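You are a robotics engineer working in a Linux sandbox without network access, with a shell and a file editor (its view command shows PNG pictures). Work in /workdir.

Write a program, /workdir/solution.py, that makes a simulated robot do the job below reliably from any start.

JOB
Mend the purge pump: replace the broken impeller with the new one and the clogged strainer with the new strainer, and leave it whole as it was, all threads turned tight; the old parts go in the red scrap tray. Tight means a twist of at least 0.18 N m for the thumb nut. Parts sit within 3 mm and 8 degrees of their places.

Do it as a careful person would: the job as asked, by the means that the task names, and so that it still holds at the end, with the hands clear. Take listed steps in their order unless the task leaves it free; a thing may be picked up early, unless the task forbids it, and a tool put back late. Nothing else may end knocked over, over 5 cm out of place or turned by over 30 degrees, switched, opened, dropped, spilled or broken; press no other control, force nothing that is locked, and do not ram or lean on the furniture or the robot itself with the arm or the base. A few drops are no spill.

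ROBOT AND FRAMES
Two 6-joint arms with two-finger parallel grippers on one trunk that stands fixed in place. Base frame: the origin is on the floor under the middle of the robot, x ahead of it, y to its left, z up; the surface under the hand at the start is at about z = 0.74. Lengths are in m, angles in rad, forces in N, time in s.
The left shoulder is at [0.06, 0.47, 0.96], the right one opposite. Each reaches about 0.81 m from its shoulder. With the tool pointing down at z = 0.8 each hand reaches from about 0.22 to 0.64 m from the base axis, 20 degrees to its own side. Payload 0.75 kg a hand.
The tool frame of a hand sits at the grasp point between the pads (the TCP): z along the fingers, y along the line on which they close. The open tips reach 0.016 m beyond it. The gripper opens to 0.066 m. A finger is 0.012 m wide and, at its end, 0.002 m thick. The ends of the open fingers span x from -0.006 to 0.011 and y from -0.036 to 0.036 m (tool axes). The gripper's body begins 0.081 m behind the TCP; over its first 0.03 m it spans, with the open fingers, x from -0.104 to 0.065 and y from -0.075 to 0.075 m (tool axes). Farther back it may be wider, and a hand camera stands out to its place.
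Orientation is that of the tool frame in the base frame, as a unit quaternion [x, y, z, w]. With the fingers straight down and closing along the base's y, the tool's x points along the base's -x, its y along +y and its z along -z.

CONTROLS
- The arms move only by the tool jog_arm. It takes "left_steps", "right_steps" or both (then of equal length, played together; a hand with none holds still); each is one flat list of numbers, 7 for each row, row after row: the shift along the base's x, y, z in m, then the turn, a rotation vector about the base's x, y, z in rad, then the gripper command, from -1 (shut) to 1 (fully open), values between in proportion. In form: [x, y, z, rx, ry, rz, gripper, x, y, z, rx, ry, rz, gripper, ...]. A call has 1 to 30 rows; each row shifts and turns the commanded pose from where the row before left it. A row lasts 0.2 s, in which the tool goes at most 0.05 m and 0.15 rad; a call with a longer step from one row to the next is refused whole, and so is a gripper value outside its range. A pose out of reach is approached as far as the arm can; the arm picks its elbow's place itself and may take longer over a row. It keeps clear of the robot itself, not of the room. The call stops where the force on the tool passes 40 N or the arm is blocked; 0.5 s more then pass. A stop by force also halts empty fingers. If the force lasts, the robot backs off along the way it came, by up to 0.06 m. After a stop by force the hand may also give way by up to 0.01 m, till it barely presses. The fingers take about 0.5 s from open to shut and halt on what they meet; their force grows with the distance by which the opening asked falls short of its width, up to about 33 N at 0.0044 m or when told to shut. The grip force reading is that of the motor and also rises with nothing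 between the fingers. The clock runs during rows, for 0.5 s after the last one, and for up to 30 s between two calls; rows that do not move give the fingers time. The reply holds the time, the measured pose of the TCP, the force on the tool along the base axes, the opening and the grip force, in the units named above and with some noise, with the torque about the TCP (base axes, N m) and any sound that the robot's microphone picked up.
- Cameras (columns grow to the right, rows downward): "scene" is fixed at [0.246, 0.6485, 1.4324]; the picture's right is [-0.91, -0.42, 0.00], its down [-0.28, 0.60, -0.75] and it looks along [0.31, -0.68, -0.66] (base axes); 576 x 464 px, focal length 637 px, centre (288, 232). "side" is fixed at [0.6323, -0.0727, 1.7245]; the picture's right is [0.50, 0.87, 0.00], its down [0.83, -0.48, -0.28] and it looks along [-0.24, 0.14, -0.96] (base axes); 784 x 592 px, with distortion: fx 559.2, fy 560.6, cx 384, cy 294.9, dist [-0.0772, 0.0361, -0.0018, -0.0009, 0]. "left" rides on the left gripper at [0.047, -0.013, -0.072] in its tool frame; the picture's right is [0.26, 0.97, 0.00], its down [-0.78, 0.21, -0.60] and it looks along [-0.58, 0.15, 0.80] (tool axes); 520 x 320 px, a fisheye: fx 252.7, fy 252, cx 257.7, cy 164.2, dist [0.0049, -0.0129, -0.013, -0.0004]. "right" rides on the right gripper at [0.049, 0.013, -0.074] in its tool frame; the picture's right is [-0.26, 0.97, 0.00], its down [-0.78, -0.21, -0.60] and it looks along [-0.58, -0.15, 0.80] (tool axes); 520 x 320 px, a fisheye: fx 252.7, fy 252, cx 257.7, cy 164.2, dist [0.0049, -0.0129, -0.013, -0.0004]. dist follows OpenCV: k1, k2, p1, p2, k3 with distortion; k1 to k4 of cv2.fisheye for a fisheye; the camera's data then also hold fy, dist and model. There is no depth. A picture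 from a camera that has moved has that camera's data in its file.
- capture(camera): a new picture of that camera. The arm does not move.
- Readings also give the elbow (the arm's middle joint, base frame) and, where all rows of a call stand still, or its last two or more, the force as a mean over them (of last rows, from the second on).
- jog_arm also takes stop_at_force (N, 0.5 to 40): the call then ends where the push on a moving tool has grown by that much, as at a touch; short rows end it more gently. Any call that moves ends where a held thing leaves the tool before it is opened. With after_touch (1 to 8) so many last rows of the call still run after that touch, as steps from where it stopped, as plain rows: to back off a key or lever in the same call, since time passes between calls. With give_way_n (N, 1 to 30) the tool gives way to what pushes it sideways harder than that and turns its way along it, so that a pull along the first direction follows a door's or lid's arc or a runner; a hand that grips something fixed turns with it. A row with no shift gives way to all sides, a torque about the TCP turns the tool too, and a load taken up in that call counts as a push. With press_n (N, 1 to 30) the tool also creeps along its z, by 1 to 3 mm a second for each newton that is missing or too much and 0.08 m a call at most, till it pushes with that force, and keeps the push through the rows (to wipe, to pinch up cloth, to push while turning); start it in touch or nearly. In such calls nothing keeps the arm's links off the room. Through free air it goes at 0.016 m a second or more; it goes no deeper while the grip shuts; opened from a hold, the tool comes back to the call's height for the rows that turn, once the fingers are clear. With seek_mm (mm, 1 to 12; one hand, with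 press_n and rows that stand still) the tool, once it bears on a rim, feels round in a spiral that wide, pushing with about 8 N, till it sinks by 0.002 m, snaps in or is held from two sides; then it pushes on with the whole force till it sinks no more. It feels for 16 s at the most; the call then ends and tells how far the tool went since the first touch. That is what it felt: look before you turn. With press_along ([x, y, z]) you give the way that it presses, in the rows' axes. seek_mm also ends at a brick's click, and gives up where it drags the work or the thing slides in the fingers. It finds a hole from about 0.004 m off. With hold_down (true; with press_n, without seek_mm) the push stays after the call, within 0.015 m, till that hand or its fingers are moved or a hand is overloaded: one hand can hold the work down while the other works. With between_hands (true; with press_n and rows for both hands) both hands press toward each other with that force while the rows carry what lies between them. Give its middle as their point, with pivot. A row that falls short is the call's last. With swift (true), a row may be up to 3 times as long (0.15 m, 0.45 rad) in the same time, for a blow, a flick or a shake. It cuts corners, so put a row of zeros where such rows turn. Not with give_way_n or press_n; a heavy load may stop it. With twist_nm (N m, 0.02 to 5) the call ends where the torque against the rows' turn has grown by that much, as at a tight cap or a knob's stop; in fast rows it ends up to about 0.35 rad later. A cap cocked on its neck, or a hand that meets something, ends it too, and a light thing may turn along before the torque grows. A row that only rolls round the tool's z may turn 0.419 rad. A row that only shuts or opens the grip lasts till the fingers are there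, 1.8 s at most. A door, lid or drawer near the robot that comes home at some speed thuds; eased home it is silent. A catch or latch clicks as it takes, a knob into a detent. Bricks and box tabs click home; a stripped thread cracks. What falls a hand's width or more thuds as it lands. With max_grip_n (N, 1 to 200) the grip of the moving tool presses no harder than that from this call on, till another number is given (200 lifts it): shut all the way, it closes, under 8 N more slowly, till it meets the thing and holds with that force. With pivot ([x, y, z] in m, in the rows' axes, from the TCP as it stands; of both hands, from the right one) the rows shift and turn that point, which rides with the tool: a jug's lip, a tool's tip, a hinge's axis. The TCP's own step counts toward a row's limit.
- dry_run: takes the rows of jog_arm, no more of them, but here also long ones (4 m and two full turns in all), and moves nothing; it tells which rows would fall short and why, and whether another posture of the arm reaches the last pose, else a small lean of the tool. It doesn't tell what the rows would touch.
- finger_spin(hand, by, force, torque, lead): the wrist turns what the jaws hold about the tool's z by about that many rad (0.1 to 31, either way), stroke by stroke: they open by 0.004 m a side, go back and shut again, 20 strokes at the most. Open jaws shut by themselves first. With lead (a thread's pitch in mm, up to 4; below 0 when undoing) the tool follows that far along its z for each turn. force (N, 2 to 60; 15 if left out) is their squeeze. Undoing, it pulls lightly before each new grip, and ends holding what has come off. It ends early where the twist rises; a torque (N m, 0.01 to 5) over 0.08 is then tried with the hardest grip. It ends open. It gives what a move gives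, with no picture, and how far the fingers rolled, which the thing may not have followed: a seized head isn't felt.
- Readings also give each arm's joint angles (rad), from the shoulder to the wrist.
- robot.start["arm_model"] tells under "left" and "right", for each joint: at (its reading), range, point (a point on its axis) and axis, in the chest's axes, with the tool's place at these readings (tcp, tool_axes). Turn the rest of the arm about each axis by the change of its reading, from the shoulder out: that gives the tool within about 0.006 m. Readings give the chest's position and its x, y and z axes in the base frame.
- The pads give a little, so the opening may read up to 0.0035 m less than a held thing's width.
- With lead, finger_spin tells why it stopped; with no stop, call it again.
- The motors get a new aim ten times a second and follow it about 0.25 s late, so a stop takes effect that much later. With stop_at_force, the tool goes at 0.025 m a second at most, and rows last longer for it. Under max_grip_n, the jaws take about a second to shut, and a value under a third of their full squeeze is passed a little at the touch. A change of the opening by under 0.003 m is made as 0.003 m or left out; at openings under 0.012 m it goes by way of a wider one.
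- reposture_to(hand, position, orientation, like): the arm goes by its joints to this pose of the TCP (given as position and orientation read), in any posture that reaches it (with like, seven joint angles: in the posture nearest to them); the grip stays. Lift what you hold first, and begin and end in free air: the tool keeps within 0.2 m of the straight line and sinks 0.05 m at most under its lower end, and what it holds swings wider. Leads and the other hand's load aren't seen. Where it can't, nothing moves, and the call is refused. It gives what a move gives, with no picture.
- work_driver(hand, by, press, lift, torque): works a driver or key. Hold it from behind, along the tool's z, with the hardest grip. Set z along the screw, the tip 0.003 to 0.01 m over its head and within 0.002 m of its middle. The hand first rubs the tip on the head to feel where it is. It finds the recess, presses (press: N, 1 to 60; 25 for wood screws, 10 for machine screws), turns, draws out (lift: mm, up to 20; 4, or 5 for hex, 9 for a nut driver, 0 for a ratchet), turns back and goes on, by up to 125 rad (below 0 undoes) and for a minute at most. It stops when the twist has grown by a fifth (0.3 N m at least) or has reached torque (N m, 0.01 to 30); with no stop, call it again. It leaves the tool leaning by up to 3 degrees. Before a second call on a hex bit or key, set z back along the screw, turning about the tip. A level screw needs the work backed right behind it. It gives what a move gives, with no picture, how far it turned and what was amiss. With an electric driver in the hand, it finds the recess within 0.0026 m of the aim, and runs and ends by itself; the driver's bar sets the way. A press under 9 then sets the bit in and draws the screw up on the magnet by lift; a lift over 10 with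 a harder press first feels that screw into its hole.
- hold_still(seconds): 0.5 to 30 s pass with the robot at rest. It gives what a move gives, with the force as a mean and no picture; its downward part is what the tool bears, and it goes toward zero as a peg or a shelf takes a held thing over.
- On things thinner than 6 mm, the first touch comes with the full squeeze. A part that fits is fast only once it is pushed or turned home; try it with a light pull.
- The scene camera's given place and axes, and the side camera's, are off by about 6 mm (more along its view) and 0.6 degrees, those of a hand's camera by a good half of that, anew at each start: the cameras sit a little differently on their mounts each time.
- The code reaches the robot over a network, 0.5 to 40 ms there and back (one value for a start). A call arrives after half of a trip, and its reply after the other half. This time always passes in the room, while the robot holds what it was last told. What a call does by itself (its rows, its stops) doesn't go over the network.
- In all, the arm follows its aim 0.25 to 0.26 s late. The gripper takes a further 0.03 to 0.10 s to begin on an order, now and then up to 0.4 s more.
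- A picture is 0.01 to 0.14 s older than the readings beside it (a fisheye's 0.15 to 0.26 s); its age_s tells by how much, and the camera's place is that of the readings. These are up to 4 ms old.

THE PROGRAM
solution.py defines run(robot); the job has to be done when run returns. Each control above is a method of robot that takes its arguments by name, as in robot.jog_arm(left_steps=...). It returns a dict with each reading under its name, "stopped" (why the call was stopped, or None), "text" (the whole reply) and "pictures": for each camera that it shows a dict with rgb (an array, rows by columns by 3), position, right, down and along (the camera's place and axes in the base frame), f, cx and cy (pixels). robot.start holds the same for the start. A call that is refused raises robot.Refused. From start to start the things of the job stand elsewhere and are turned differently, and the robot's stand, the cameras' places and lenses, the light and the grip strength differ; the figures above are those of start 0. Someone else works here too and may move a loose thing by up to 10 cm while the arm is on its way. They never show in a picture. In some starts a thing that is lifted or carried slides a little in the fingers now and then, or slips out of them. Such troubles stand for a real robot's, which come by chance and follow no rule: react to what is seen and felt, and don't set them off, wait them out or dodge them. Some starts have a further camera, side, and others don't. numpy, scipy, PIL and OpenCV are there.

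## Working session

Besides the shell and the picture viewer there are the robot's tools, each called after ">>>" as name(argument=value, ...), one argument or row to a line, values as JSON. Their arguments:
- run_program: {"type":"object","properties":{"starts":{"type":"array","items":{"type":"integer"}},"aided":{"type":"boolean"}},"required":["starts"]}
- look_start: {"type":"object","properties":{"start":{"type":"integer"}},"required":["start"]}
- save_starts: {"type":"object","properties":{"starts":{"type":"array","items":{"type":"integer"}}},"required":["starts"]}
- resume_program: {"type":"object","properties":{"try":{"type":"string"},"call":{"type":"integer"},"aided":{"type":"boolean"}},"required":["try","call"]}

Start 0 reads:
time: 0.0
left_position: [0.3253, 0.1377, 1.0621]
left_orientation: [0.002, 1.0, 0.005, -0.005]
left_wrist_force: [0.7, 0.2, 0.3]
left_ft_torque: [0.02, 0.02, -0.03]
left_width: 0.0661
left_gripper_force: 0.1
left_joint angles: [0.897, 0.241, 0.0, 1.248, 0.002, 1.669, 0.894]
left_elbow: [0.141, 0.3691, 1.237]
right_position: [0.32, -0.1492, 1.046]
right_orientation: [-0.002, 1.0, -0.005, -0.004]
right_wrist_force: [-1.1, 0.5, -0.3]
right_ft_torque: [0.02, 0.0, 0.02]
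right_width: 0.0661
right_gripper_force: 0.0
right_joint angles: [0.89, 0.192, 0.0, 1.37, 0.002, 1.593, 0.885]
right_elbow: [0.1331, -0.38, 1.243]
chest position: [-0.0001, 0.0, 0.9599]
chest axes: [[1.0, 0.0, 0.0], [0.0, 1.0, 0.0], [0.0, 0.0, 1.0]]
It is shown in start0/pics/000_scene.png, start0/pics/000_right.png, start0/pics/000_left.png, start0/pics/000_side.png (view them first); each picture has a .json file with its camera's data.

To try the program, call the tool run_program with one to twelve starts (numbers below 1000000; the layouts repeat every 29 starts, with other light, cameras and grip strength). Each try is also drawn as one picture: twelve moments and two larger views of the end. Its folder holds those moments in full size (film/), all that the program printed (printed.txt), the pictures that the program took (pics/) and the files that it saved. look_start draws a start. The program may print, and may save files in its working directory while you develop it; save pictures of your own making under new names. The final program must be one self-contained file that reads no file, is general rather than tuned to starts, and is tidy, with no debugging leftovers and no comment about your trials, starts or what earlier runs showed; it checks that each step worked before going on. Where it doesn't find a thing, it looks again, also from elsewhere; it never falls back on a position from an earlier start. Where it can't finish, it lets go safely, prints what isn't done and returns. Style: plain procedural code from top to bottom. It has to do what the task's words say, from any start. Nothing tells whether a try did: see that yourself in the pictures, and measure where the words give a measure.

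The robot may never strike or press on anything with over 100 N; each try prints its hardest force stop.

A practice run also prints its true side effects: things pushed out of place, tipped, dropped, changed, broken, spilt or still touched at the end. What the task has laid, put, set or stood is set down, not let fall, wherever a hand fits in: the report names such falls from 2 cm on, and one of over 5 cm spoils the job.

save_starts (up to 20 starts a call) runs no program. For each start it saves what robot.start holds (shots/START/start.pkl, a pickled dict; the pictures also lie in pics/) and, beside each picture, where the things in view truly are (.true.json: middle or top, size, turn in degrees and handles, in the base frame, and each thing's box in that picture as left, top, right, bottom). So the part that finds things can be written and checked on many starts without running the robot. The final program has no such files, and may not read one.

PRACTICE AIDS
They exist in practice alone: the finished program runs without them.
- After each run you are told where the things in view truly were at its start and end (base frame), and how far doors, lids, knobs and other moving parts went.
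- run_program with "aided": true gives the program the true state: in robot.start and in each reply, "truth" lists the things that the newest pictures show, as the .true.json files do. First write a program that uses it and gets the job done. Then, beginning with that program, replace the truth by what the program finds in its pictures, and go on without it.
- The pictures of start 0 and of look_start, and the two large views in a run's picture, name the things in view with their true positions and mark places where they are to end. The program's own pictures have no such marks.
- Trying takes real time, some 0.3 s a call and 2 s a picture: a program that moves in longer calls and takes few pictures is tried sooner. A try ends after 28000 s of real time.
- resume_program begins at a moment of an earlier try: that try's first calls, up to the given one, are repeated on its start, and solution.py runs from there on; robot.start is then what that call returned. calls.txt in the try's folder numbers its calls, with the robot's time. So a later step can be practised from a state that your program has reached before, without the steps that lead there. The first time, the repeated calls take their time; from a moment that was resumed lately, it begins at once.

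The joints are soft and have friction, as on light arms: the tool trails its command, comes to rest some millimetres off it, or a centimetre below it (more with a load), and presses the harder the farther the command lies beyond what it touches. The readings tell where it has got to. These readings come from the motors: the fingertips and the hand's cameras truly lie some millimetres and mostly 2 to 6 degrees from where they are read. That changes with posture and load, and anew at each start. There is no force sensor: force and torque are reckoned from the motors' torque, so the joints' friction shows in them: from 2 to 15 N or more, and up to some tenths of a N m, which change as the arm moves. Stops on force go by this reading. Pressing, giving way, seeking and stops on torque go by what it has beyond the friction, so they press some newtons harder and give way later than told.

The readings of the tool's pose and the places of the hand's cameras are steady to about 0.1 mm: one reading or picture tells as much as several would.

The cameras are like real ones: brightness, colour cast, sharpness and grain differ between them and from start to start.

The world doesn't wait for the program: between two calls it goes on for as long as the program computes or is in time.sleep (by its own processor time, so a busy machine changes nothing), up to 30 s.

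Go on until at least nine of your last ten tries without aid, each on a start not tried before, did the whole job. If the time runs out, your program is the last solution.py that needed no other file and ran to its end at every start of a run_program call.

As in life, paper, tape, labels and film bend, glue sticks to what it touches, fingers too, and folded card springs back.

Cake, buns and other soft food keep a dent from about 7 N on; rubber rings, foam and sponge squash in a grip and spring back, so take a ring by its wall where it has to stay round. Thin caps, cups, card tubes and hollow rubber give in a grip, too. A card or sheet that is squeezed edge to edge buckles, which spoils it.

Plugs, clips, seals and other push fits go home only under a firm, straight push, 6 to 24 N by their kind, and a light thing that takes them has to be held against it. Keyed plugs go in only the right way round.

```bash
cd /workdir; ls -laR . | head -60; nproc; free -g; python3 -c "import cv2, scipy, numpy; print(cv2.__version__, scipy.__version__, numpy.__version__)"; python3 --version; pip list 2>/dev/null
```

```text
.:
total 16
drwxr-xr-x  4 agent agent 4096 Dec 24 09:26 .
drwxr-xr-x 22 root  root  4096 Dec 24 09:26 ..
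drwxr-xr-x  2 agent agent 4096 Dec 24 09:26 pics
drwxr-xr-x  3 agent agent 4096 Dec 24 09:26 start0

./pics:
total 8
drwxr-xr-x 2 agent agent 4096 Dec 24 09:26 .
drwxr-xr-x 4 agent agent 4096 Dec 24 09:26 ..

./start0:
total 12
drwxr-xr-x 3 agent agent 4096 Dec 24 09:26 .
drwxr-xr-x 4 agent agent 4096 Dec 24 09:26 ..
drwxr-xr-x 2 agent agent 4096 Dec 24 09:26 pics

./start0/pics:
total 1412
drwxr-xr-x 2 agent agent   4096 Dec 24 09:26 .
drwxr-xr-x 3 agent agent   4096 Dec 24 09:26 ..
-rw-r--r-- 1 agent agent    275 Jan  1  1970 000_left.json
-rw-r--r-- 1 agent agent 232916 Jan  1  1970 000_left.png
-rw-r--r-- 1 agent agent    276 Jan  1  1970 000_right.json
-rw-r--r-- 1 agent agent 244259 Jan  1  1970 000_right.png
-rw-r--r-- 1 agent agent    198 Jan  1  1970 000_scene.json
-rw-r--r-- 1 agent agent 380146 Jan  1  1970 000_scene.png
-rw-r--r-- 1 agent agent    276 Jan  1  1970 000_side.json
-rw-r--r-- 1 agent agent 559836 Jan  1  1970 000_side.png
2
               total        used        free      shared  buff/cache   available
Mem:               3           0           3           0           0           3
Swap:              0           0           0
4.12.0 1.16.1 2.3.5
Python 3.13.15
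```

View /workdir/start0/pics/000_scene.png

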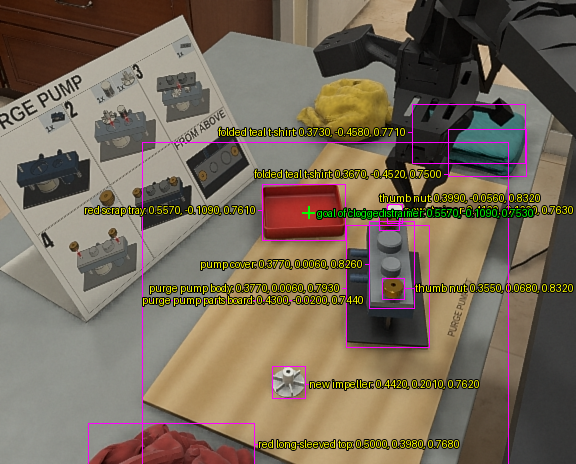

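View /workdir/start0/pics/000_side.png

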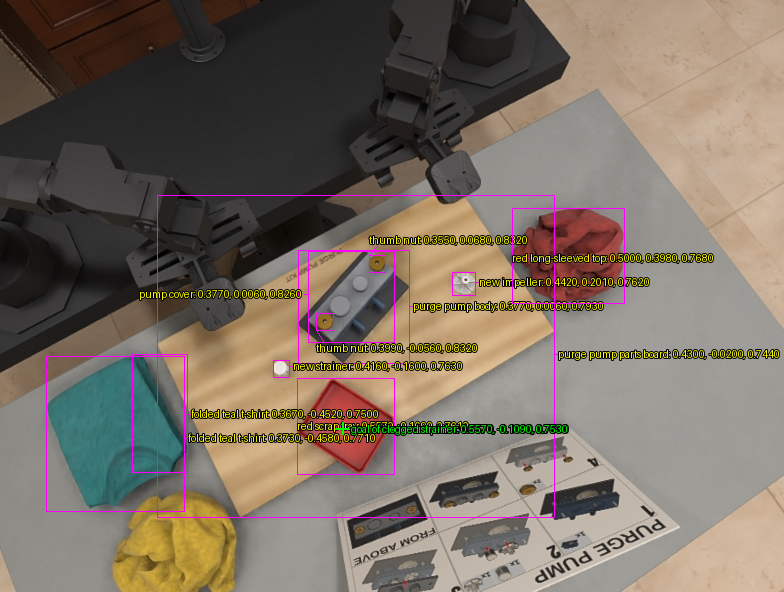

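View /workdir/start0/pics/000_left.png

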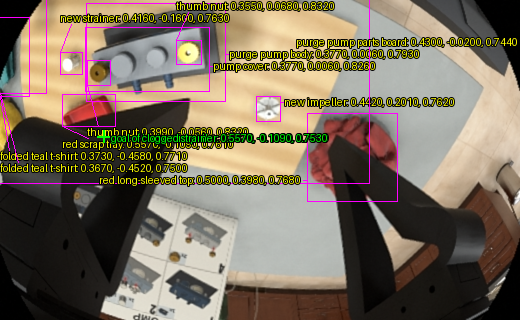

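View /workdir/start0/pics/000_right.png

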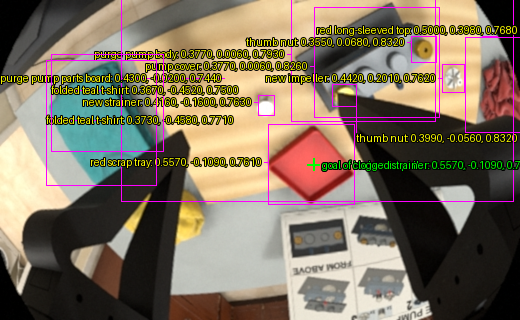

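>>> save_starts(
  starts=[0,1,2,3,4,5,6,7,8,9,10,11,12,13,14,15,16,17,18,19],
)

```text
shots/0: start.pkl, pics/000_scene.true.json, pics/000_right.true.json, pics/000_left.true.json, pics/000_side.true.json
shots/1: start.pkl, pics/000_scene.true.json, pics/000_right.true.json, pics/000_left.true.json, pics/000_side.true.json
shots/2: start.pkl, pics/000_scene.true.json, pics/000_right.true.json, pics/000_left.true.json, pics/000_side.true.json
shots/3: start.pkl, pics/000_scene.true.json, pics/000_right.true.json, pics/000_left.true.json, pics/000_side.true.json
shots/4: start.pkl, pics/000_scene.true.json, pics/000_right.true.json, pics/000_left.true.json, pics/000_side.true.json
shots/5: start.pkl, pics/000_scene.true.json, pics/000_right.true.json, pics/000_left.true.json, pics/000_side.true.json
shots/6: start.pkl, pics/000_scene.true.json, pics/000_right.true.json, pics/000_left.true.json, pics/000_side.true.json
shots/7: start.pkl, pics/000_scene.true.json, pics/000_right.true.json, pics/000_left.true.json, pics/000_side.true.json
shots/8: start.pkl, pics/000_scene.true.json, pics/000_right.true.json, pics/000_left.true.json, pics/000_side.true.json
shots/9: start.pkl, pics/000_scene.true.json, pics/000_right.true.json, pics/000_left.true.json, pics/000_side.true.json
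shots/10: start.pkl, pics/000_scene.true.json, pics/000_right.true.json, pics/000_left.true.json, pics/000_side.true.json
shots/11: start.pkl, pics/000_scene.true.json, pics/000_right.true.json, pics/000_left.true.json, pics/000_side.true.json
shots/12: start.pkl, pics/000_scene.true.json, pics/000_right.true.json, pics/000_left.true.json, pics/000_side.true.json
shots/13: start.pkl, pics/000_scene.true.json, pics/000_right.true.json, pics/000_left.true.json, pics/000_side.true.json
shots/14: start.pkl, pics/000_scene.true.json, pics/000_right.true.json, pics/000_left.true.json, pics/000_side.true.json
shots/15: start.pkl, pics/000_scene.true.json, pics/000_right.true.json, pics/000_left.true.json, pics/000_side.true.json
shots/16: start.pkl, pics/000_scene.true.json, pics/000_right.true.json, pics/000_left.true.json, pics/000_side.true.json
shots/17: start.pkl, pics/000_scene.true.json, pics/000_right.true.json, pics/000_left.true.json, pics/000_side.true.json
shots/18: start.pkl, pics/000_scene.true.json, pics/000_right.true.json, pics/000_left.true.json, pics/000_side.true.json
shots/19: start.pkl, pics/000_scene.true.json, pics/000_right.true.json, pics/000_left.true.json, pics/000_side.true.json
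```

```bash
cd /workdir; cat start0/pics/*.json; ls -R shots | head -40
```

```text
{"position": [0.2797, 0.1231, 1.1349], "right": [-0.2526, 0.9675, 0.0133], "down": [0.7824, 0.1961, 0.5912], "along": [0.5692, 0.1597, -0.8065], "f": 252.7, "cx": 257.7, "cy": 164.2, "fy": 252.0, "dist": [0.0049, -0.0129, -0.013, -0.0004], "model": "fisheye", "age_s": 0.153}{"position": [0.2716, -0.136, 1.1209], "right": [0.2522, 0.9676, -0.012], "down": [0.7816, -0.1964, 0.5921], "along": [0.5705, -0.1587, -0.8058], "f": 252.7, "cx": 257.7, "cy": 164.2, "fy": 252.0, "dist": [0.0049, -0.0129, -0.013, -0.0004], "model": "fisheye", "age_s": 0.171}{"position": [0.246, 0.6485, 1.4324], "right": [-0.9079, -0.4193, 0.0], "down": [-0.2771, 0.5999, -0.7505], "along": [0.3147, -0.6814, -0.6608], "f": 637.4, "cx": 288.0, "cy": 232.0, "age_s": 0.062}{"position": [0.6323, -0.0727, 1.7245], "right": [0.4988, 0.8667, 0.0], "down": [0.8325, -0.4791, -0.278], "along": [-0.241, 0.1387, -0.9606], "f": 559.2, "cx": 384.0, "cy": 294.9, "fy": 560.6, "dist": [-0.0772, 0.0361, -0.0018, -0.0009, 0], "model": "radial", "age_s": 0.061}shots:
0
1
10
11
12
13
14
15
16
17
18
19
2
3
4
5
6
7
8
9

shots/0:
pics
start.pkl

shots/0/pics:
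000_left.json
000_left.png
000_left.true.json
000_right.json
000_right.png
000_right.true.json
000_scene.json
000_scene.png
000_scene.true.json
000_side.json
000_side.png
000_side.true.json
```

```bash
cd /workdir; cat shots/0/pics/000_side.true.json; python3 -c "
import pickle
d=pickle.load(open('shots/0/start.pkl','rb'))
for k,v in d.items():
    if k=='pictures':
        for c,p in v.items(): print(c,{a:(b if a!='rgb' else b.shape) for a,b in p.items()})
    else: print(k,v)
"
```

```text
{"time_s": 0.0, "things": [{"name": "purge pump body", "centre": [0.377, 0.006, 0.793], "size": [0.184, 0.11, 0.088], "yaw": -70.0, "tilt": 0, "foot_top_z": [0.749, 0.837], "box": [298, 250, 409, 363]}, {"name": "new impeller", "centre": [0.442, 0.201, 0.762], "size": [0.042, 0.042, 0.026], "yaw": -112.0, "tilt": 0, "foot_top_z": [0.749, 0.775], "box": [452, 272, 475, 295]}, {"name": "new strainer", "centre": [0.416, -0.16, 0.763], "size": [0.024, 0.024, 0.028], "yaw": -87.0, "tilt": 0, "foot_top_z": [0.749, 0.777], "box": [273, 360, 289, 377]}, {"name": "pump cover", "centre": [0.377, 0.006, 0.826], "size": [0.16, 0.054, 0.023], "yaw": -70.0, "tilt": 0, "foot_top_z": [0.815, 0.838], "box": [308, 251, 394, 342]}, {"name": "thumb nut", "centre": [0.355, 0.068, 0.832], "size": [0.026, 0.026, 0.019], "yaw": -70.0, "tilt": 0, "foot_top_z": [0.823, 0.842], "box": [369, 255, 385, 272]}, {"name": "thumb nut", "centre": [0.399, -0.056, 0.832], "size": [0.026, 0.026, 0.019], "yaw": -70.0, "tilt": 0, "foot_top_z": [0.823, 0.842], "box": [316, 313, 333, 330]}, {"name": "red scrap tray", "top": [0.557, -0.109, 0.753], "size": [0.12, 0.1], "yaw": 28.0}, {"name": "purge pump parts board", "centre": [0.43, -0.02, 0.744], "size": [0.634, 0.34, 0.009], "yaw": -90.0, "tilt": 0, "foot_top_z": [0.74,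 0.749], "box": [157, 195, 554, 517]}, {"name": "red scrap tray", "centre": [0.557, -0.109, 0.761], "size": [0.13, 0.11, 0.025], "yaw": 28.0, "tilt": 0, "foot_top_z": [0.749, 0.774], "box": [297, 378, 394, 474]}, {"name": "folded teal t-shirt", "centre": [0.373, -0.458, 0.771], "size": [0.189, 0.229, 0.021], "yaw": -89.0, "tilt": 0, "foot_top_z": [0.761, 0.782], "box": [46, 356, 184, 511]}, {"name": "folded teal t-shirt", "centre": [0.367, -0.452, 0.75], "size": [0.189, 0.229, 0.021], "yaw": -91.0, "tilt": 0, "foot_top_z": [0.74, 0.761], "box": [132, 354, 187, 472]}, {"name": "red long-sleeved top", "centre": [0.5, 0.398, 0.768], "corners": [[0.552, 0.324, 0.765], [0.578, 0.457, 0.745], [0.475, 0.5, 0.768], [0.415, 0.355, 0.751]], "top_z": 0.832, "own_corners": [[0.513, 0.314, 0.744], [0.469, 0.323, 0.741], [0.427, 0.402, 0.755], [0.498, 0.458, 0.755]], "lies_open": 0.15, "neck": [0.419, 0.419, 0.753], "box": [512, 208, 624, 303]}]}stopped None
text time: 0.0
left_position: [0.3253, 0.1377, 1.0621]
left_orientation: [0.002, 1.0, 0.005, -0.005]
left_wrist_force: [0.7, 0.2, 0.3]
left_ft_torque: [0.02, 0.02, -0.03]
left_width: 0.0661
left_gripper_force: 0.1
left_joint angles: [0.897, 0.241, 0.0, 1.248, 0.002, 1.669, 0.894]
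left_elbow: [0.141, 0.3691, 1.237]
right_position: [0.32, -0.1492, 1.046]
right_orientation: [-0.002, 1.0, -0.005, -0.004]
right_wrist_force: [-1.1, 0.5, -0.3]
right_ft_torque: [0.02, 0.0, 0.02]
right_width: 0.0661
right_gripper_force: 0.0
right_joint angles: [0.89, 0.192, 0.0, 1.37, 0.002, 1.593, 0.885]
right_elbow: [0.1331, -0.38, 1.243]
chest position: [-0.0001, 0.0, 0.9599]
chest axes: [[1.0, 0.0, 0.0], [0.0, 1.0, 0.0], [0.0, 0.0, 1.0]]
time 0.0
left_position [0.3253, 0.1377, 1.0621]
left_orientation [0.002, 1.0, 0.005, -0.005]
left_wrist_force [0.7, 0.2, 0.3]
left_ft_torque [0.02, 0.02, -0.03]
left_width 0.0661
left_gripper_force 0.1
left_joint angles [0.897, 0.241, 0.0, 1.248, 0.002, 1.669, 0.894]
left_elbow [0.141, 0.3691, 1.237]
right_position [0.32, -0.1492, 1.046]
right_orientation [-0.002, 1.0, -0.005, -0.004]
right_wrist_force [-1.1, 0.5, -0.3]
right_ft_torque [0.02, 0.0, 0.02]
right_width 0.0661
right_gripper_force 0.0
right_joint angles [0.89, 0.192, 0.0, 1.37, 0.002, 1.593, 0.885]
right_elbow [0.1331, -0.38, 1.243]
chest position [-0.0001, 0.0, 0.9599]
chest axes [[1.0, 0.0, 0.0], [0.0, 1.0, 0.0], [0.0, 0.0, 1.0]]
scene {'position': array([0.246 , 0.6485, 1.4324]), 'right': array([-0.9079, -0.4193,  0.    ]), 'down': array([-0.2771,  0.5999, -0.7505]), 'along': array([ 0.3147, -0.6814, -0.6608]), 'f': 637.4, 'cx': 288.0, 'cy': 232.0, 'age_s': 0.062, 'rgb': (464, 576, 3)}
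right {'position': array([ 0.2716, -0.136 ,  1.1209]), 'right': array([ 0.2522,  0.9676, -0.012 ]), 'down': array([ 0.7816, -0.1964,  0.5921]), 'along': array([ 0.5705, -0.1587, -0.8058]), 'f': 252.7, 'cx': 257.7, 'cy': 164.2, 'fy': 252.0, 'dist': array([ 0.0049, -0.0129, -0.013 , -0.0004]), 'model': 'fisheye', 'age_s': 0.171, 'rgb': (320, 520, 3)}
left {'position': array([0.2797, 0.1231, 1.1349]), 'right': array([-0.2526,  0.9675,  0.0133]), 'down': array([0.7824, 0.1961, 0.5912]), 'along': array([ 0.5692,  0.1597, -0.8065]), 'f': 252.7, 'cx': 257.7, 'cy': 164.2, 'fy': 252.0, 'dist': array([ 0.0049, -0.0129, -0.013 , -0.0004]), 'model': 'fisheye', 'age_s': 0.153, 'rgb': (320, 520, 3)}
side {'position': array([ 0.6323, -0.0727,  1.7245]), 'right': array([0.4988, 0.8667, 0.    ]), 'down': array([ 0.8325, -0.4791, -0.278 ]), 'along': array([-0.241 ,  0.1387, -0.9606]), 'f': 559.2, 'cx': 384.0, 'cy': 294.9, 'fy': 560.6, 'dist': array([-0.0772,  0.0361, -0.0018, -0.0009,  0.    ]), 'model': 'radial', 'age_s': 0.061, 'rgb': (592, 784, 3)}
arm_model {'left': {'at': [0.89658, 0.24068, 0.0, 1.24791, 0.0014, 1.66888, 0.89274], 'range': [[-3.05433, 3.05433], [-1.81514, 1.22173], [0.0, 0.0], [0.03491, 3.10669], [-3.05433, 3.05433], [-1.8326, 2.19911], [-3.05433, 3.05433]], 'point': [[0.06, 0.47, -0.0481], [0.06, 0.47, 0.0], [0.06, 0.47, 0.0], [0.1407, 0.369, 0.2772], [0.2652, 0.2133, 0.2936], [0.3274, 0.1354, 0.3018], [0.3262, 0.1366, 0.1971]], 'axis': [[0.0, 0.0, -1.0], [0.7812, 0.6243, 0.0], [0.0, 0.0, 0.0], [0.7812, 0.6243, 0.0], [-0.6221, 0.7786, -0.0822], [0.7813, 0.6242, -0.0015], [0.0109, -0.0113, 0.9999]], 'slides': [False, False, False, False, False, False, False], 'tcp': [0.3253, 0.1377, 0.1021], 'tool_axes': [[-0.9999, 0.0031, 0.0102], [0.0033, 0.9999, 0.0113], [-0.0101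, 0.0113, -0.9999]]}, 'right': {'at': [0.88959, 0.19216, 0.0, 1.37026, 0.00087, 1.59279, 0.88471], 'range': [[-3.05433, 3.05433], [-1.81514, 1.22173], [0.0, 0.0], [0.03491, 3.10669], [-3.05433, 3.05433], [-1.8326, 2.19911], [-3.05433, 3.05433]], 'point': [[0.06, -0.47, -0.048], [0.06, -0.47, 0.0], [0.06, -0.47, 0.0], [0.1329, -0.3801, 0.2831], [0.2588, -0.2247, 0.2848], [0.3218, -0.1471, 0.2856], [0.3208, -0.1481, 0.1809]], 'axis': [[0.0, 0.0, 1.0], [-0.7768, 0.6297, 0.0], [0.0, 0.0, 0.0], [-0.7768, 0.6297, 0.0], [0.6297, 0.7768, 0.0084], [-0.7768, 0.6297, 0.0009], [-0.0093, -0.01, -0.9999]], 'slides': [False, False, False, False, False, False, False], 'tcp': [0.32, -0.1491, 0.0859], 'tool_axes': [[-1.0, -0.0041, 0.0085], [-0.0042, 0.9999, -0.01], [-0.0085, -0.01, -0.9999]]}}
```

```bash
cd /workdir; mkdir -p v; python3 -c "
import cv2,numpy as np
for k in range(2):
  ims=[cv2.resize(cv2.imread(f'shots/{i}/pics/000_scene.png'),(576,464)) for i in range(k*9,k*9+9)]
  cv2.imwrite(f'v/scenes{k}.png',np.vstack([np.hstack(ims[j*3:j*3+3]) for j in range(3)]))
im=cv2.imread('shots/0/pics/000_scene.png'); cv2.imwrite('v/card.png',cv2.resize(im[0:330,0:280],None,fx=4,fy=4,interpolation=cv2.INTER_CUBIC))
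"; for i in 0 1 2 3 4 5 6 7; do cat shots/$i/pics/000_scene.json; echo; cat shots/$i/pics/000_side.json; echo; cat shots/$i/pics/000_left.json; echo; done
```

```text
{"position": [0.246, 0.6485, 1.4324], "right": [-0.9079, -0.4193, 0.0], "down": [-0.2771, 0.5999, -0.7505], "along": [0.3147, -0.6814, -0.6608], "f": 637.4, "cx": 288.0, "cy": 232.0, "age_s": 0.062}
{"position": [0.6323, -0.0727, 1.7245], "right": [0.4988, 0.8667, 0.0], "down": [0.8325, -0.4791, -0.278], "along": [-0.241, 0.1387, -0.9606], "f": 559.2, "cx": 384.0, "cy": 294.9, "fy": 560.6, "dist": [-0.0772, 0.0361, -0.0018, -0.0009, 0], "model": "radial", "age_s": 0.061}
{"position": [0.2797, 0.1231, 1.1349], "right": [-0.2526, 0.9675, 0.0133], "down": [0.7824, 0.1961, 0.5912], "along": [0.5692, 0.1597, -0.8065], "f": 252.7, "cx": 257.7, "cy": 164.2, "fy": 252.0, "dist": [0.0049, -0.0129, -0.013, -0.0004], "model": "fisheye", "age_s": 0.153}
{"position": [0.3796, -0.9915, 1.4893], "right": [0.9964, -0.0852, 0.0], "down": [-0.0439, -0.5131, -0.8572], "along": [0.073, 0.8541, -0.515], "f": 637.4, "cx": 288.0, "cy": 232.0, "age_s": 0.089}
{"position": [0.3124, -0.0293, 1.74], "right": [0.6101, -0.7923, 0.0], "down": [-0.7736, -0.5957, -0.2159], "along": [0.171, 0.1317, -0.9764], "f": 610.0, "cx": 384.0, "cy": 294.9, "fy": 611.5, "dist": [-0.0772, 0.0361, -0.0018, -0.0009, 0], "model": "radial", "age_s": 0.085}
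{"position": [0.2652, 0.1477, 1.1664], "right": [-0.2525, 0.9675, 0.0141], "down": [0.7835, 0.1959, 0.5896], "along": [0.5678, 0.16, -0.8075], "f": 252.7, "cx": 257.7, "cy": 164.2, "fy": 252.0, "dist": [0.0049, -0.0129, -0.013, -0.0004], "model": "fisheye", "age_s": 0.199}
{"position": [0.2478, -0.7763, 1.3913], "right": [0.9686, -0.2488, 0.0], "down": [-0.1437, -0.5594, -0.8163], "along": [0.2031, 0.7907, -0.5776], "f": 511.2, "cx": 288.0, "cy": 232.0, "age_s": 0.034}
{"position": [0.0745, 0.0554, 2.0884], "right": [-0.3215, -0.9469, 0.0], "down": [-0.9047, 0.3072, -0.2951], "along": [0.2795, -0.0949, -0.9555], "f": 744.4, "cx": 384.0, "cy": 294.9, "fy": 746.2, "dist": [-0.0772, 0.0361, -0.0018, -0.0009, 0], "model": "radial", "age_s": 0.026}
{"position": [0.2941, 0.0742, 1.1064], "right": [-0.2507, 0.9679, 0.0153], "down": [0.7822, 0.1932, 0.5923], "along": [0.5704, 0.1605, -0.8055], "f": 252.7, "cx": 257.7, "cy": 164.2, "fy": 252.0, "dist": [0.0049, -0.0129, -0.013, -0.0004], "model": "fisheye", "age_s": 0.235}
{"position": [0.3161, -0.5491, 1.5389], "right": [0.9697, -0.2443, 0.0], "down": [-0.1892, -0.7508, -0.6328], "along": [0.1546, 0.6137, -0.7743], "f": 550.2, "cx": 288.0, "cy": 232.0, "age_s": 0.096}
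{"position": [0.6401, 0.2324, 1.6995], "right": [-0.8656, 0.5007, 0.0], "down": [0.4689, 0.8106, -0.3509], "along": [-0.1757, -0.3037, -0.9364], "f": 636.9, "cx": 384.0, "cy": 294.9, "fy": 638.5, "dist": [-0.0772, 0.0361, -0.0018, -0.0009, 0], "model": "radial", "age_s": 0.069}
{"position": [0.2728, 0.1357, 1.1322], "right": [-0.2541, 0.9671, 0.0132], "down": [0.7795, 0.1967, 0.5946], "along": [0.5724, 0.1614, -0.8039], "f": 252.7, "cx": 257.7, "cy": 164.2, "fy": 252.0, "dist": [0.0049, -0.0129, -0.013, -0.0004], "model": "fisheye", "age_s": 0.23}
{"position": [0.1715, -0.7127, 1.3737], "right": [0.8745, -0.485, 0.0], "down": [-0.285, -0.5139, -0.8091], "along": [0.3924, 0.7076, -0.5876], "f": 637.4, "cx": 288.0, "cy": 232.0, "age_s": 0.064}
{"position": [0.5105, -0.0553, 1.7948], "right": [0.7776, 0.6287, 0.0], "down": [0.6228, -0.7703, -0.137], "along": [-0.0862, 0.1066, -0.9906], "f": 472.9, "cx": 384.0, "cy": 294.9, "fy": 474.1, "dist": [-0.0772, 0.0361, -0.0018, -0.0009, 0], "model": "radial", "age_s": 0.075}
{"position": [0.2782, 0.124, 1.122], "right": [-0.2524, 0.9675, 0.0144], "down": [0.7826, 0.1954, 0.5911], "along": [0.5691, 0.1605, -0.8064], "f": 252.7, "cx": 257.7, "cy": 164.2, "fy": 252.0, "dist": [0.0049, -0.0129, -0.013, -0.0004], "model": "fisheye", "age_s": 0.181}
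{"position": [0.4225, 0.6167, 1.5772], "right": [-1.0, -0.0014, 0.0], "down": [-0.0011, 0.8165, -0.5773], "along": [0.0008, -0.5773, -0.8165], "f": 529.2, "cx": 288.0, "cy": 232.0, "age_s": 0.04}
{"position": [0.6503, 0.0058, 1.7692], "right": [0.5631, 0.8264, 0.0], "down": [0.7907, -0.5388, -0.2907], "along": [-0.2402, 0.1637, -0.9568], "f": 630.9, "cx": 384.0, "cy": 294.9, "fy": 632.4, "dist": [-0.0772, 0.0361, -0.0018, -0.0009, 0], "model": "radial", "age_s": 0.028}
{"position": [0.2565, 0.1652, 1.1901], "right": [-0.2536, 0.9672, 0.0128], "down": [0.7807, 0.1969, 0.593], "along": [0.571, 0.1604, -0.8051], "f": 252.7, "cx": 257.7, "cy": 164.2, "fy": 252.0, "dist": [0.0049, -0.0129, -0.013, -0.0004], "model": "fisheye", "age_s": 0.198}
{"position": [0.0678, -0.4539, 1.6486], "right": [0.7635, -0.6458, 0.0], "down": [-0.537, -0.6349, -0.5555], "along": [0.3587, 0.4241, -0.8315], "f": 482.0, "cx": 288.0, "cy": 232.0, "age_s": 0.071}
{"position": [0.3052, 0.2348, 1.736], "right": [-0.9189, -0.3945, 0.0], "down": [-0.3712, 0.8645, -0.339], "along": [0.1337, -0.3115, -0.9408], "f": 560.1, "cx": 384.0, "cy": 294.9, "fy": 561.5, "dist": [-0.0772, 0.0361, -0.0018, -0.0009, 0], "model": "radial", "age_s": 0.112}
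{"position": [0.2938, 0.0741, 1.061], "right": [-0.2501, 0.9681, 0.0151], "down": [0.7831, 0.1932, 0.591], "along": [0.5693, 0.1597, -0.8065], "f": 252.7, "cx": 257.7, "cy": 164.2, "fy": 252.0, "dist": [0.0049, -0.0129, -0.013, -0.0004], "model": "fisheye", "age_s": 0.21}
{"position": [-0.0274, 0.3363, 1.5715], "right": [-0.5427, -0.8399, 0.0], "down": [-0.6461, 0.4175, -0.639], "along": [0.5367, -0.3468, -0.7692], "f": 572.6, "cx": 288.0, "cy": 232.0, "age_s": 0.106}
{"position": [0.2038, -0.1318, 2.1059], "right": [0.5281, -0.8492, 0.0], "down": [-0.8243, -0.5126, -0.2406], "along": [0.2043, 0.127, -0.9706], "f": 744.4, "cx": 384.0, "cy": 294.9, "fy": 746.2, "dist": [-0.0772, 0.0361, -0.0018, -0.0009, 0], "model": "radial", "age_s": 0.137}
{"position": [0.3256, 0.2454, 1.1425], "right": [-0.253, 0.9674, 0.0098], "down": [0.7832, 0.1988, 0.5891], "along": [0.568, 0.1568, -0.808], "f": 252.7, "cx": 257.7, "cy": 164.2, "fy": 252.0, "dist": [0.0049, -0.0129, -0.013, -0.0004], "model": "fisheye", "age_s": 0.177}
```

View /workdir/v/scenes0.png

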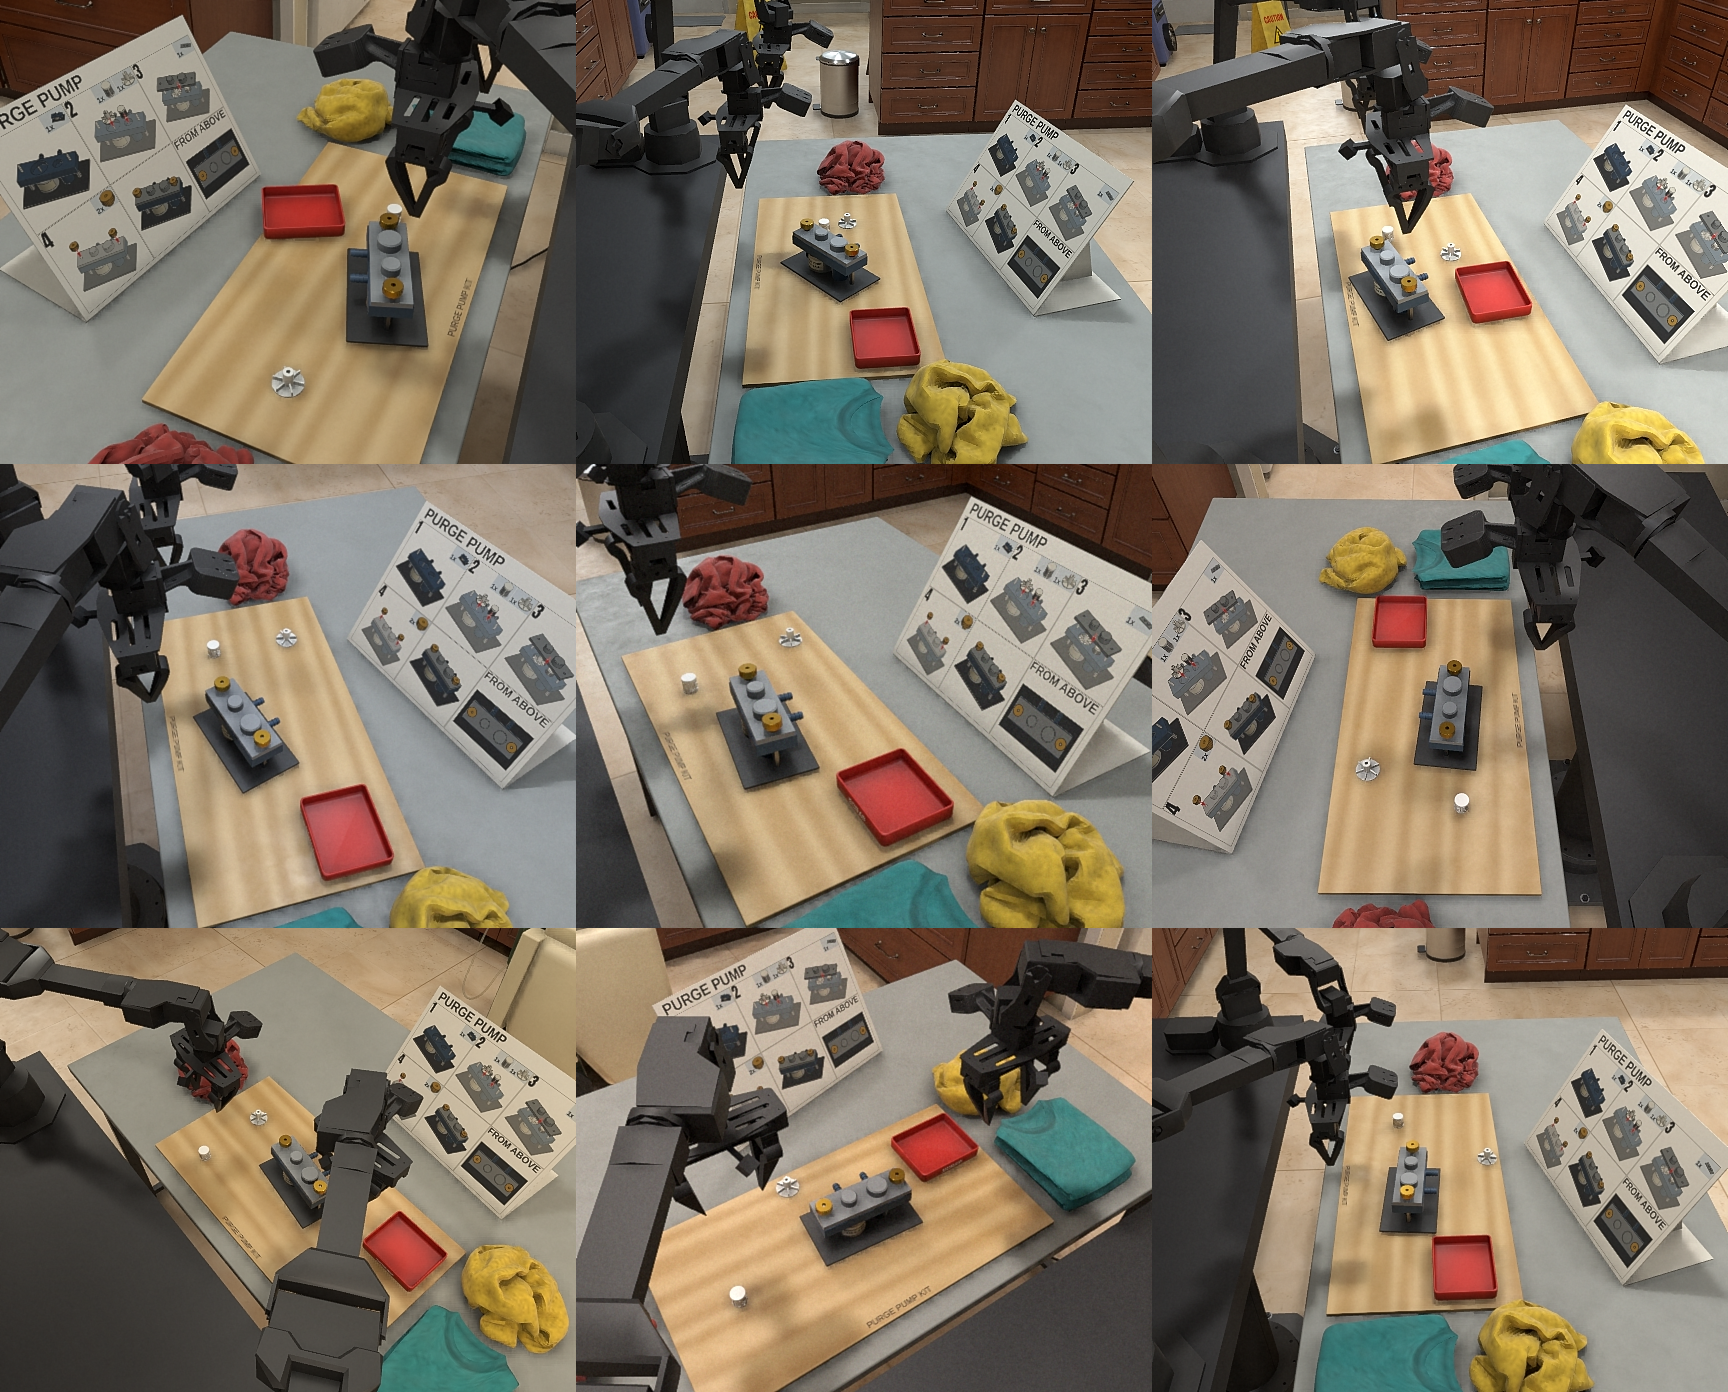

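View /workdir/v/card.png

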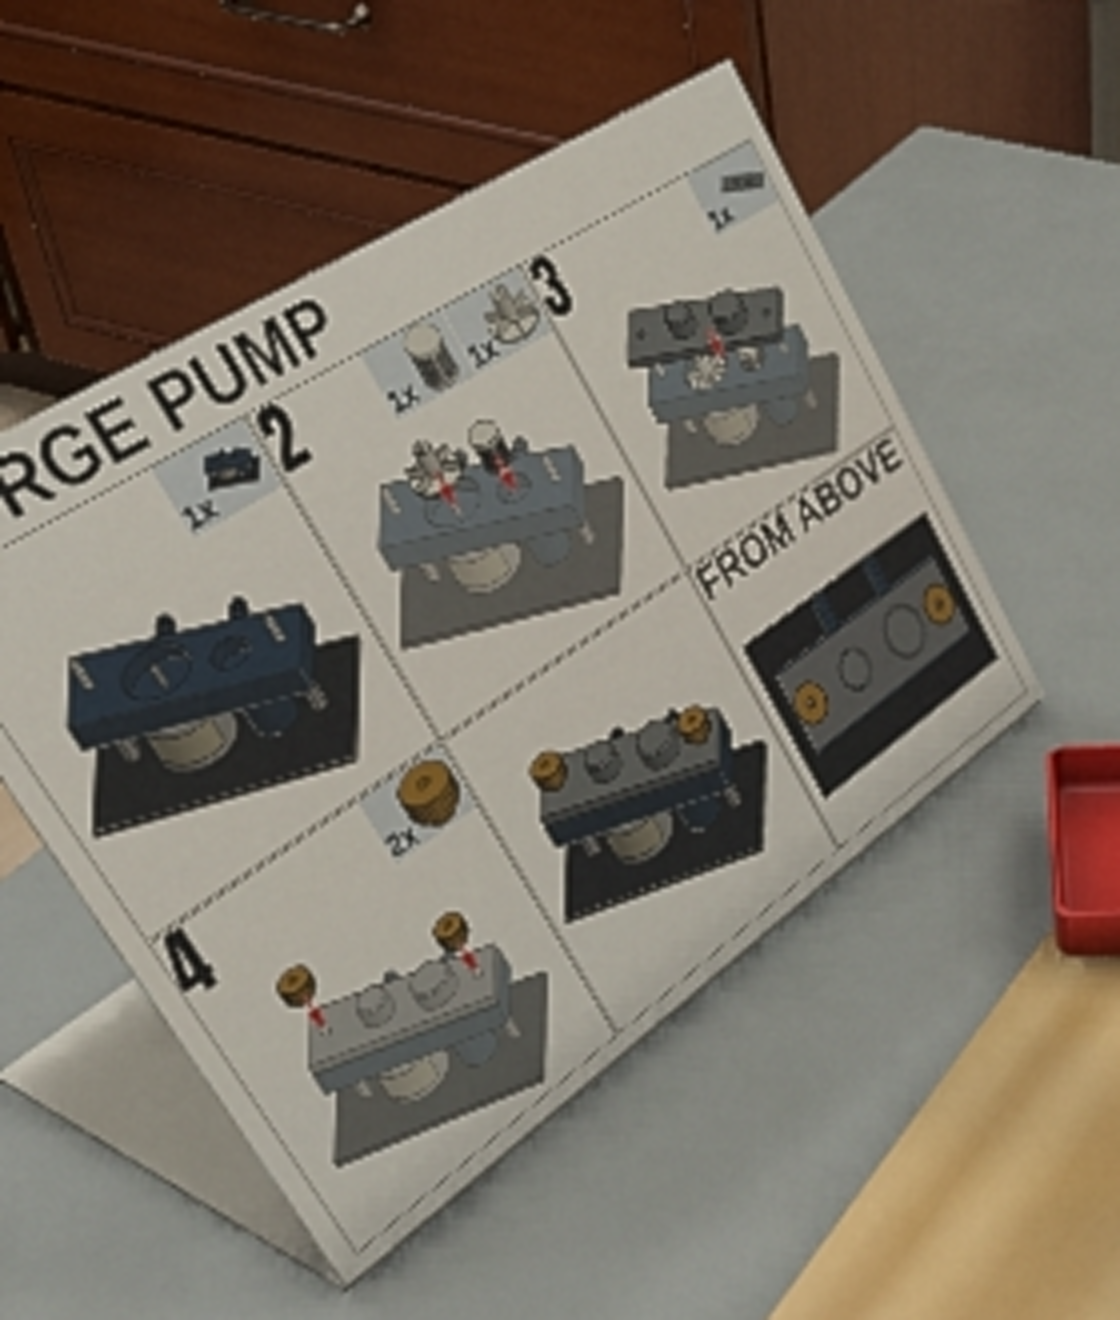

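>>> save_starts(
  starts=[20,21,22,23,24,25,26,27,28],
)

```text
shots/20: start.pkl, pics/000_scene.true.json, pics/000_right.true.json, pics/000_left.true.json, pics/000_side.true.json
shots/21: start.pkl, pics/000_scene.true.json, pics/000_right.true.json, pics/000_left.true.json, pics/000_side.true.json
shots/22: start.pkl, pics/000_scene.true.json, pics/000_right.true.json, pics/000_left.true.json, pics/000_side.true.json
shots/23: start.pkl, pics/000_scene.true.json, pics/000_right.true.json, pics/000_left.true.json, pics/000_side.true.json
shots/24: start.pkl, pics/000_scene.true.json, pics/000_right.true.json, pics/000_left.true.json, pics/000_side.true.json
shots/25: start.pkl, pics/000_scene.true.json, pics/000_right.true.json, pics/000_left.true.json, pics/000_side.true.json
shots/26: start.pkl, pics/000_scene.true.json, pics/000_right.true.json, pics/000_left.true.json, pics/000_side.true.json
shots/27: start.pkl, pics/000_scene.true.json, pics/000_right.true.json, pics/000_left.true.json, pics/000_side.true.json
shots/28: start.pkl, pics/000_scene.true.json, pics/000_right.true.json, pics/000_left.true.json, pics/000_side.true.json
```

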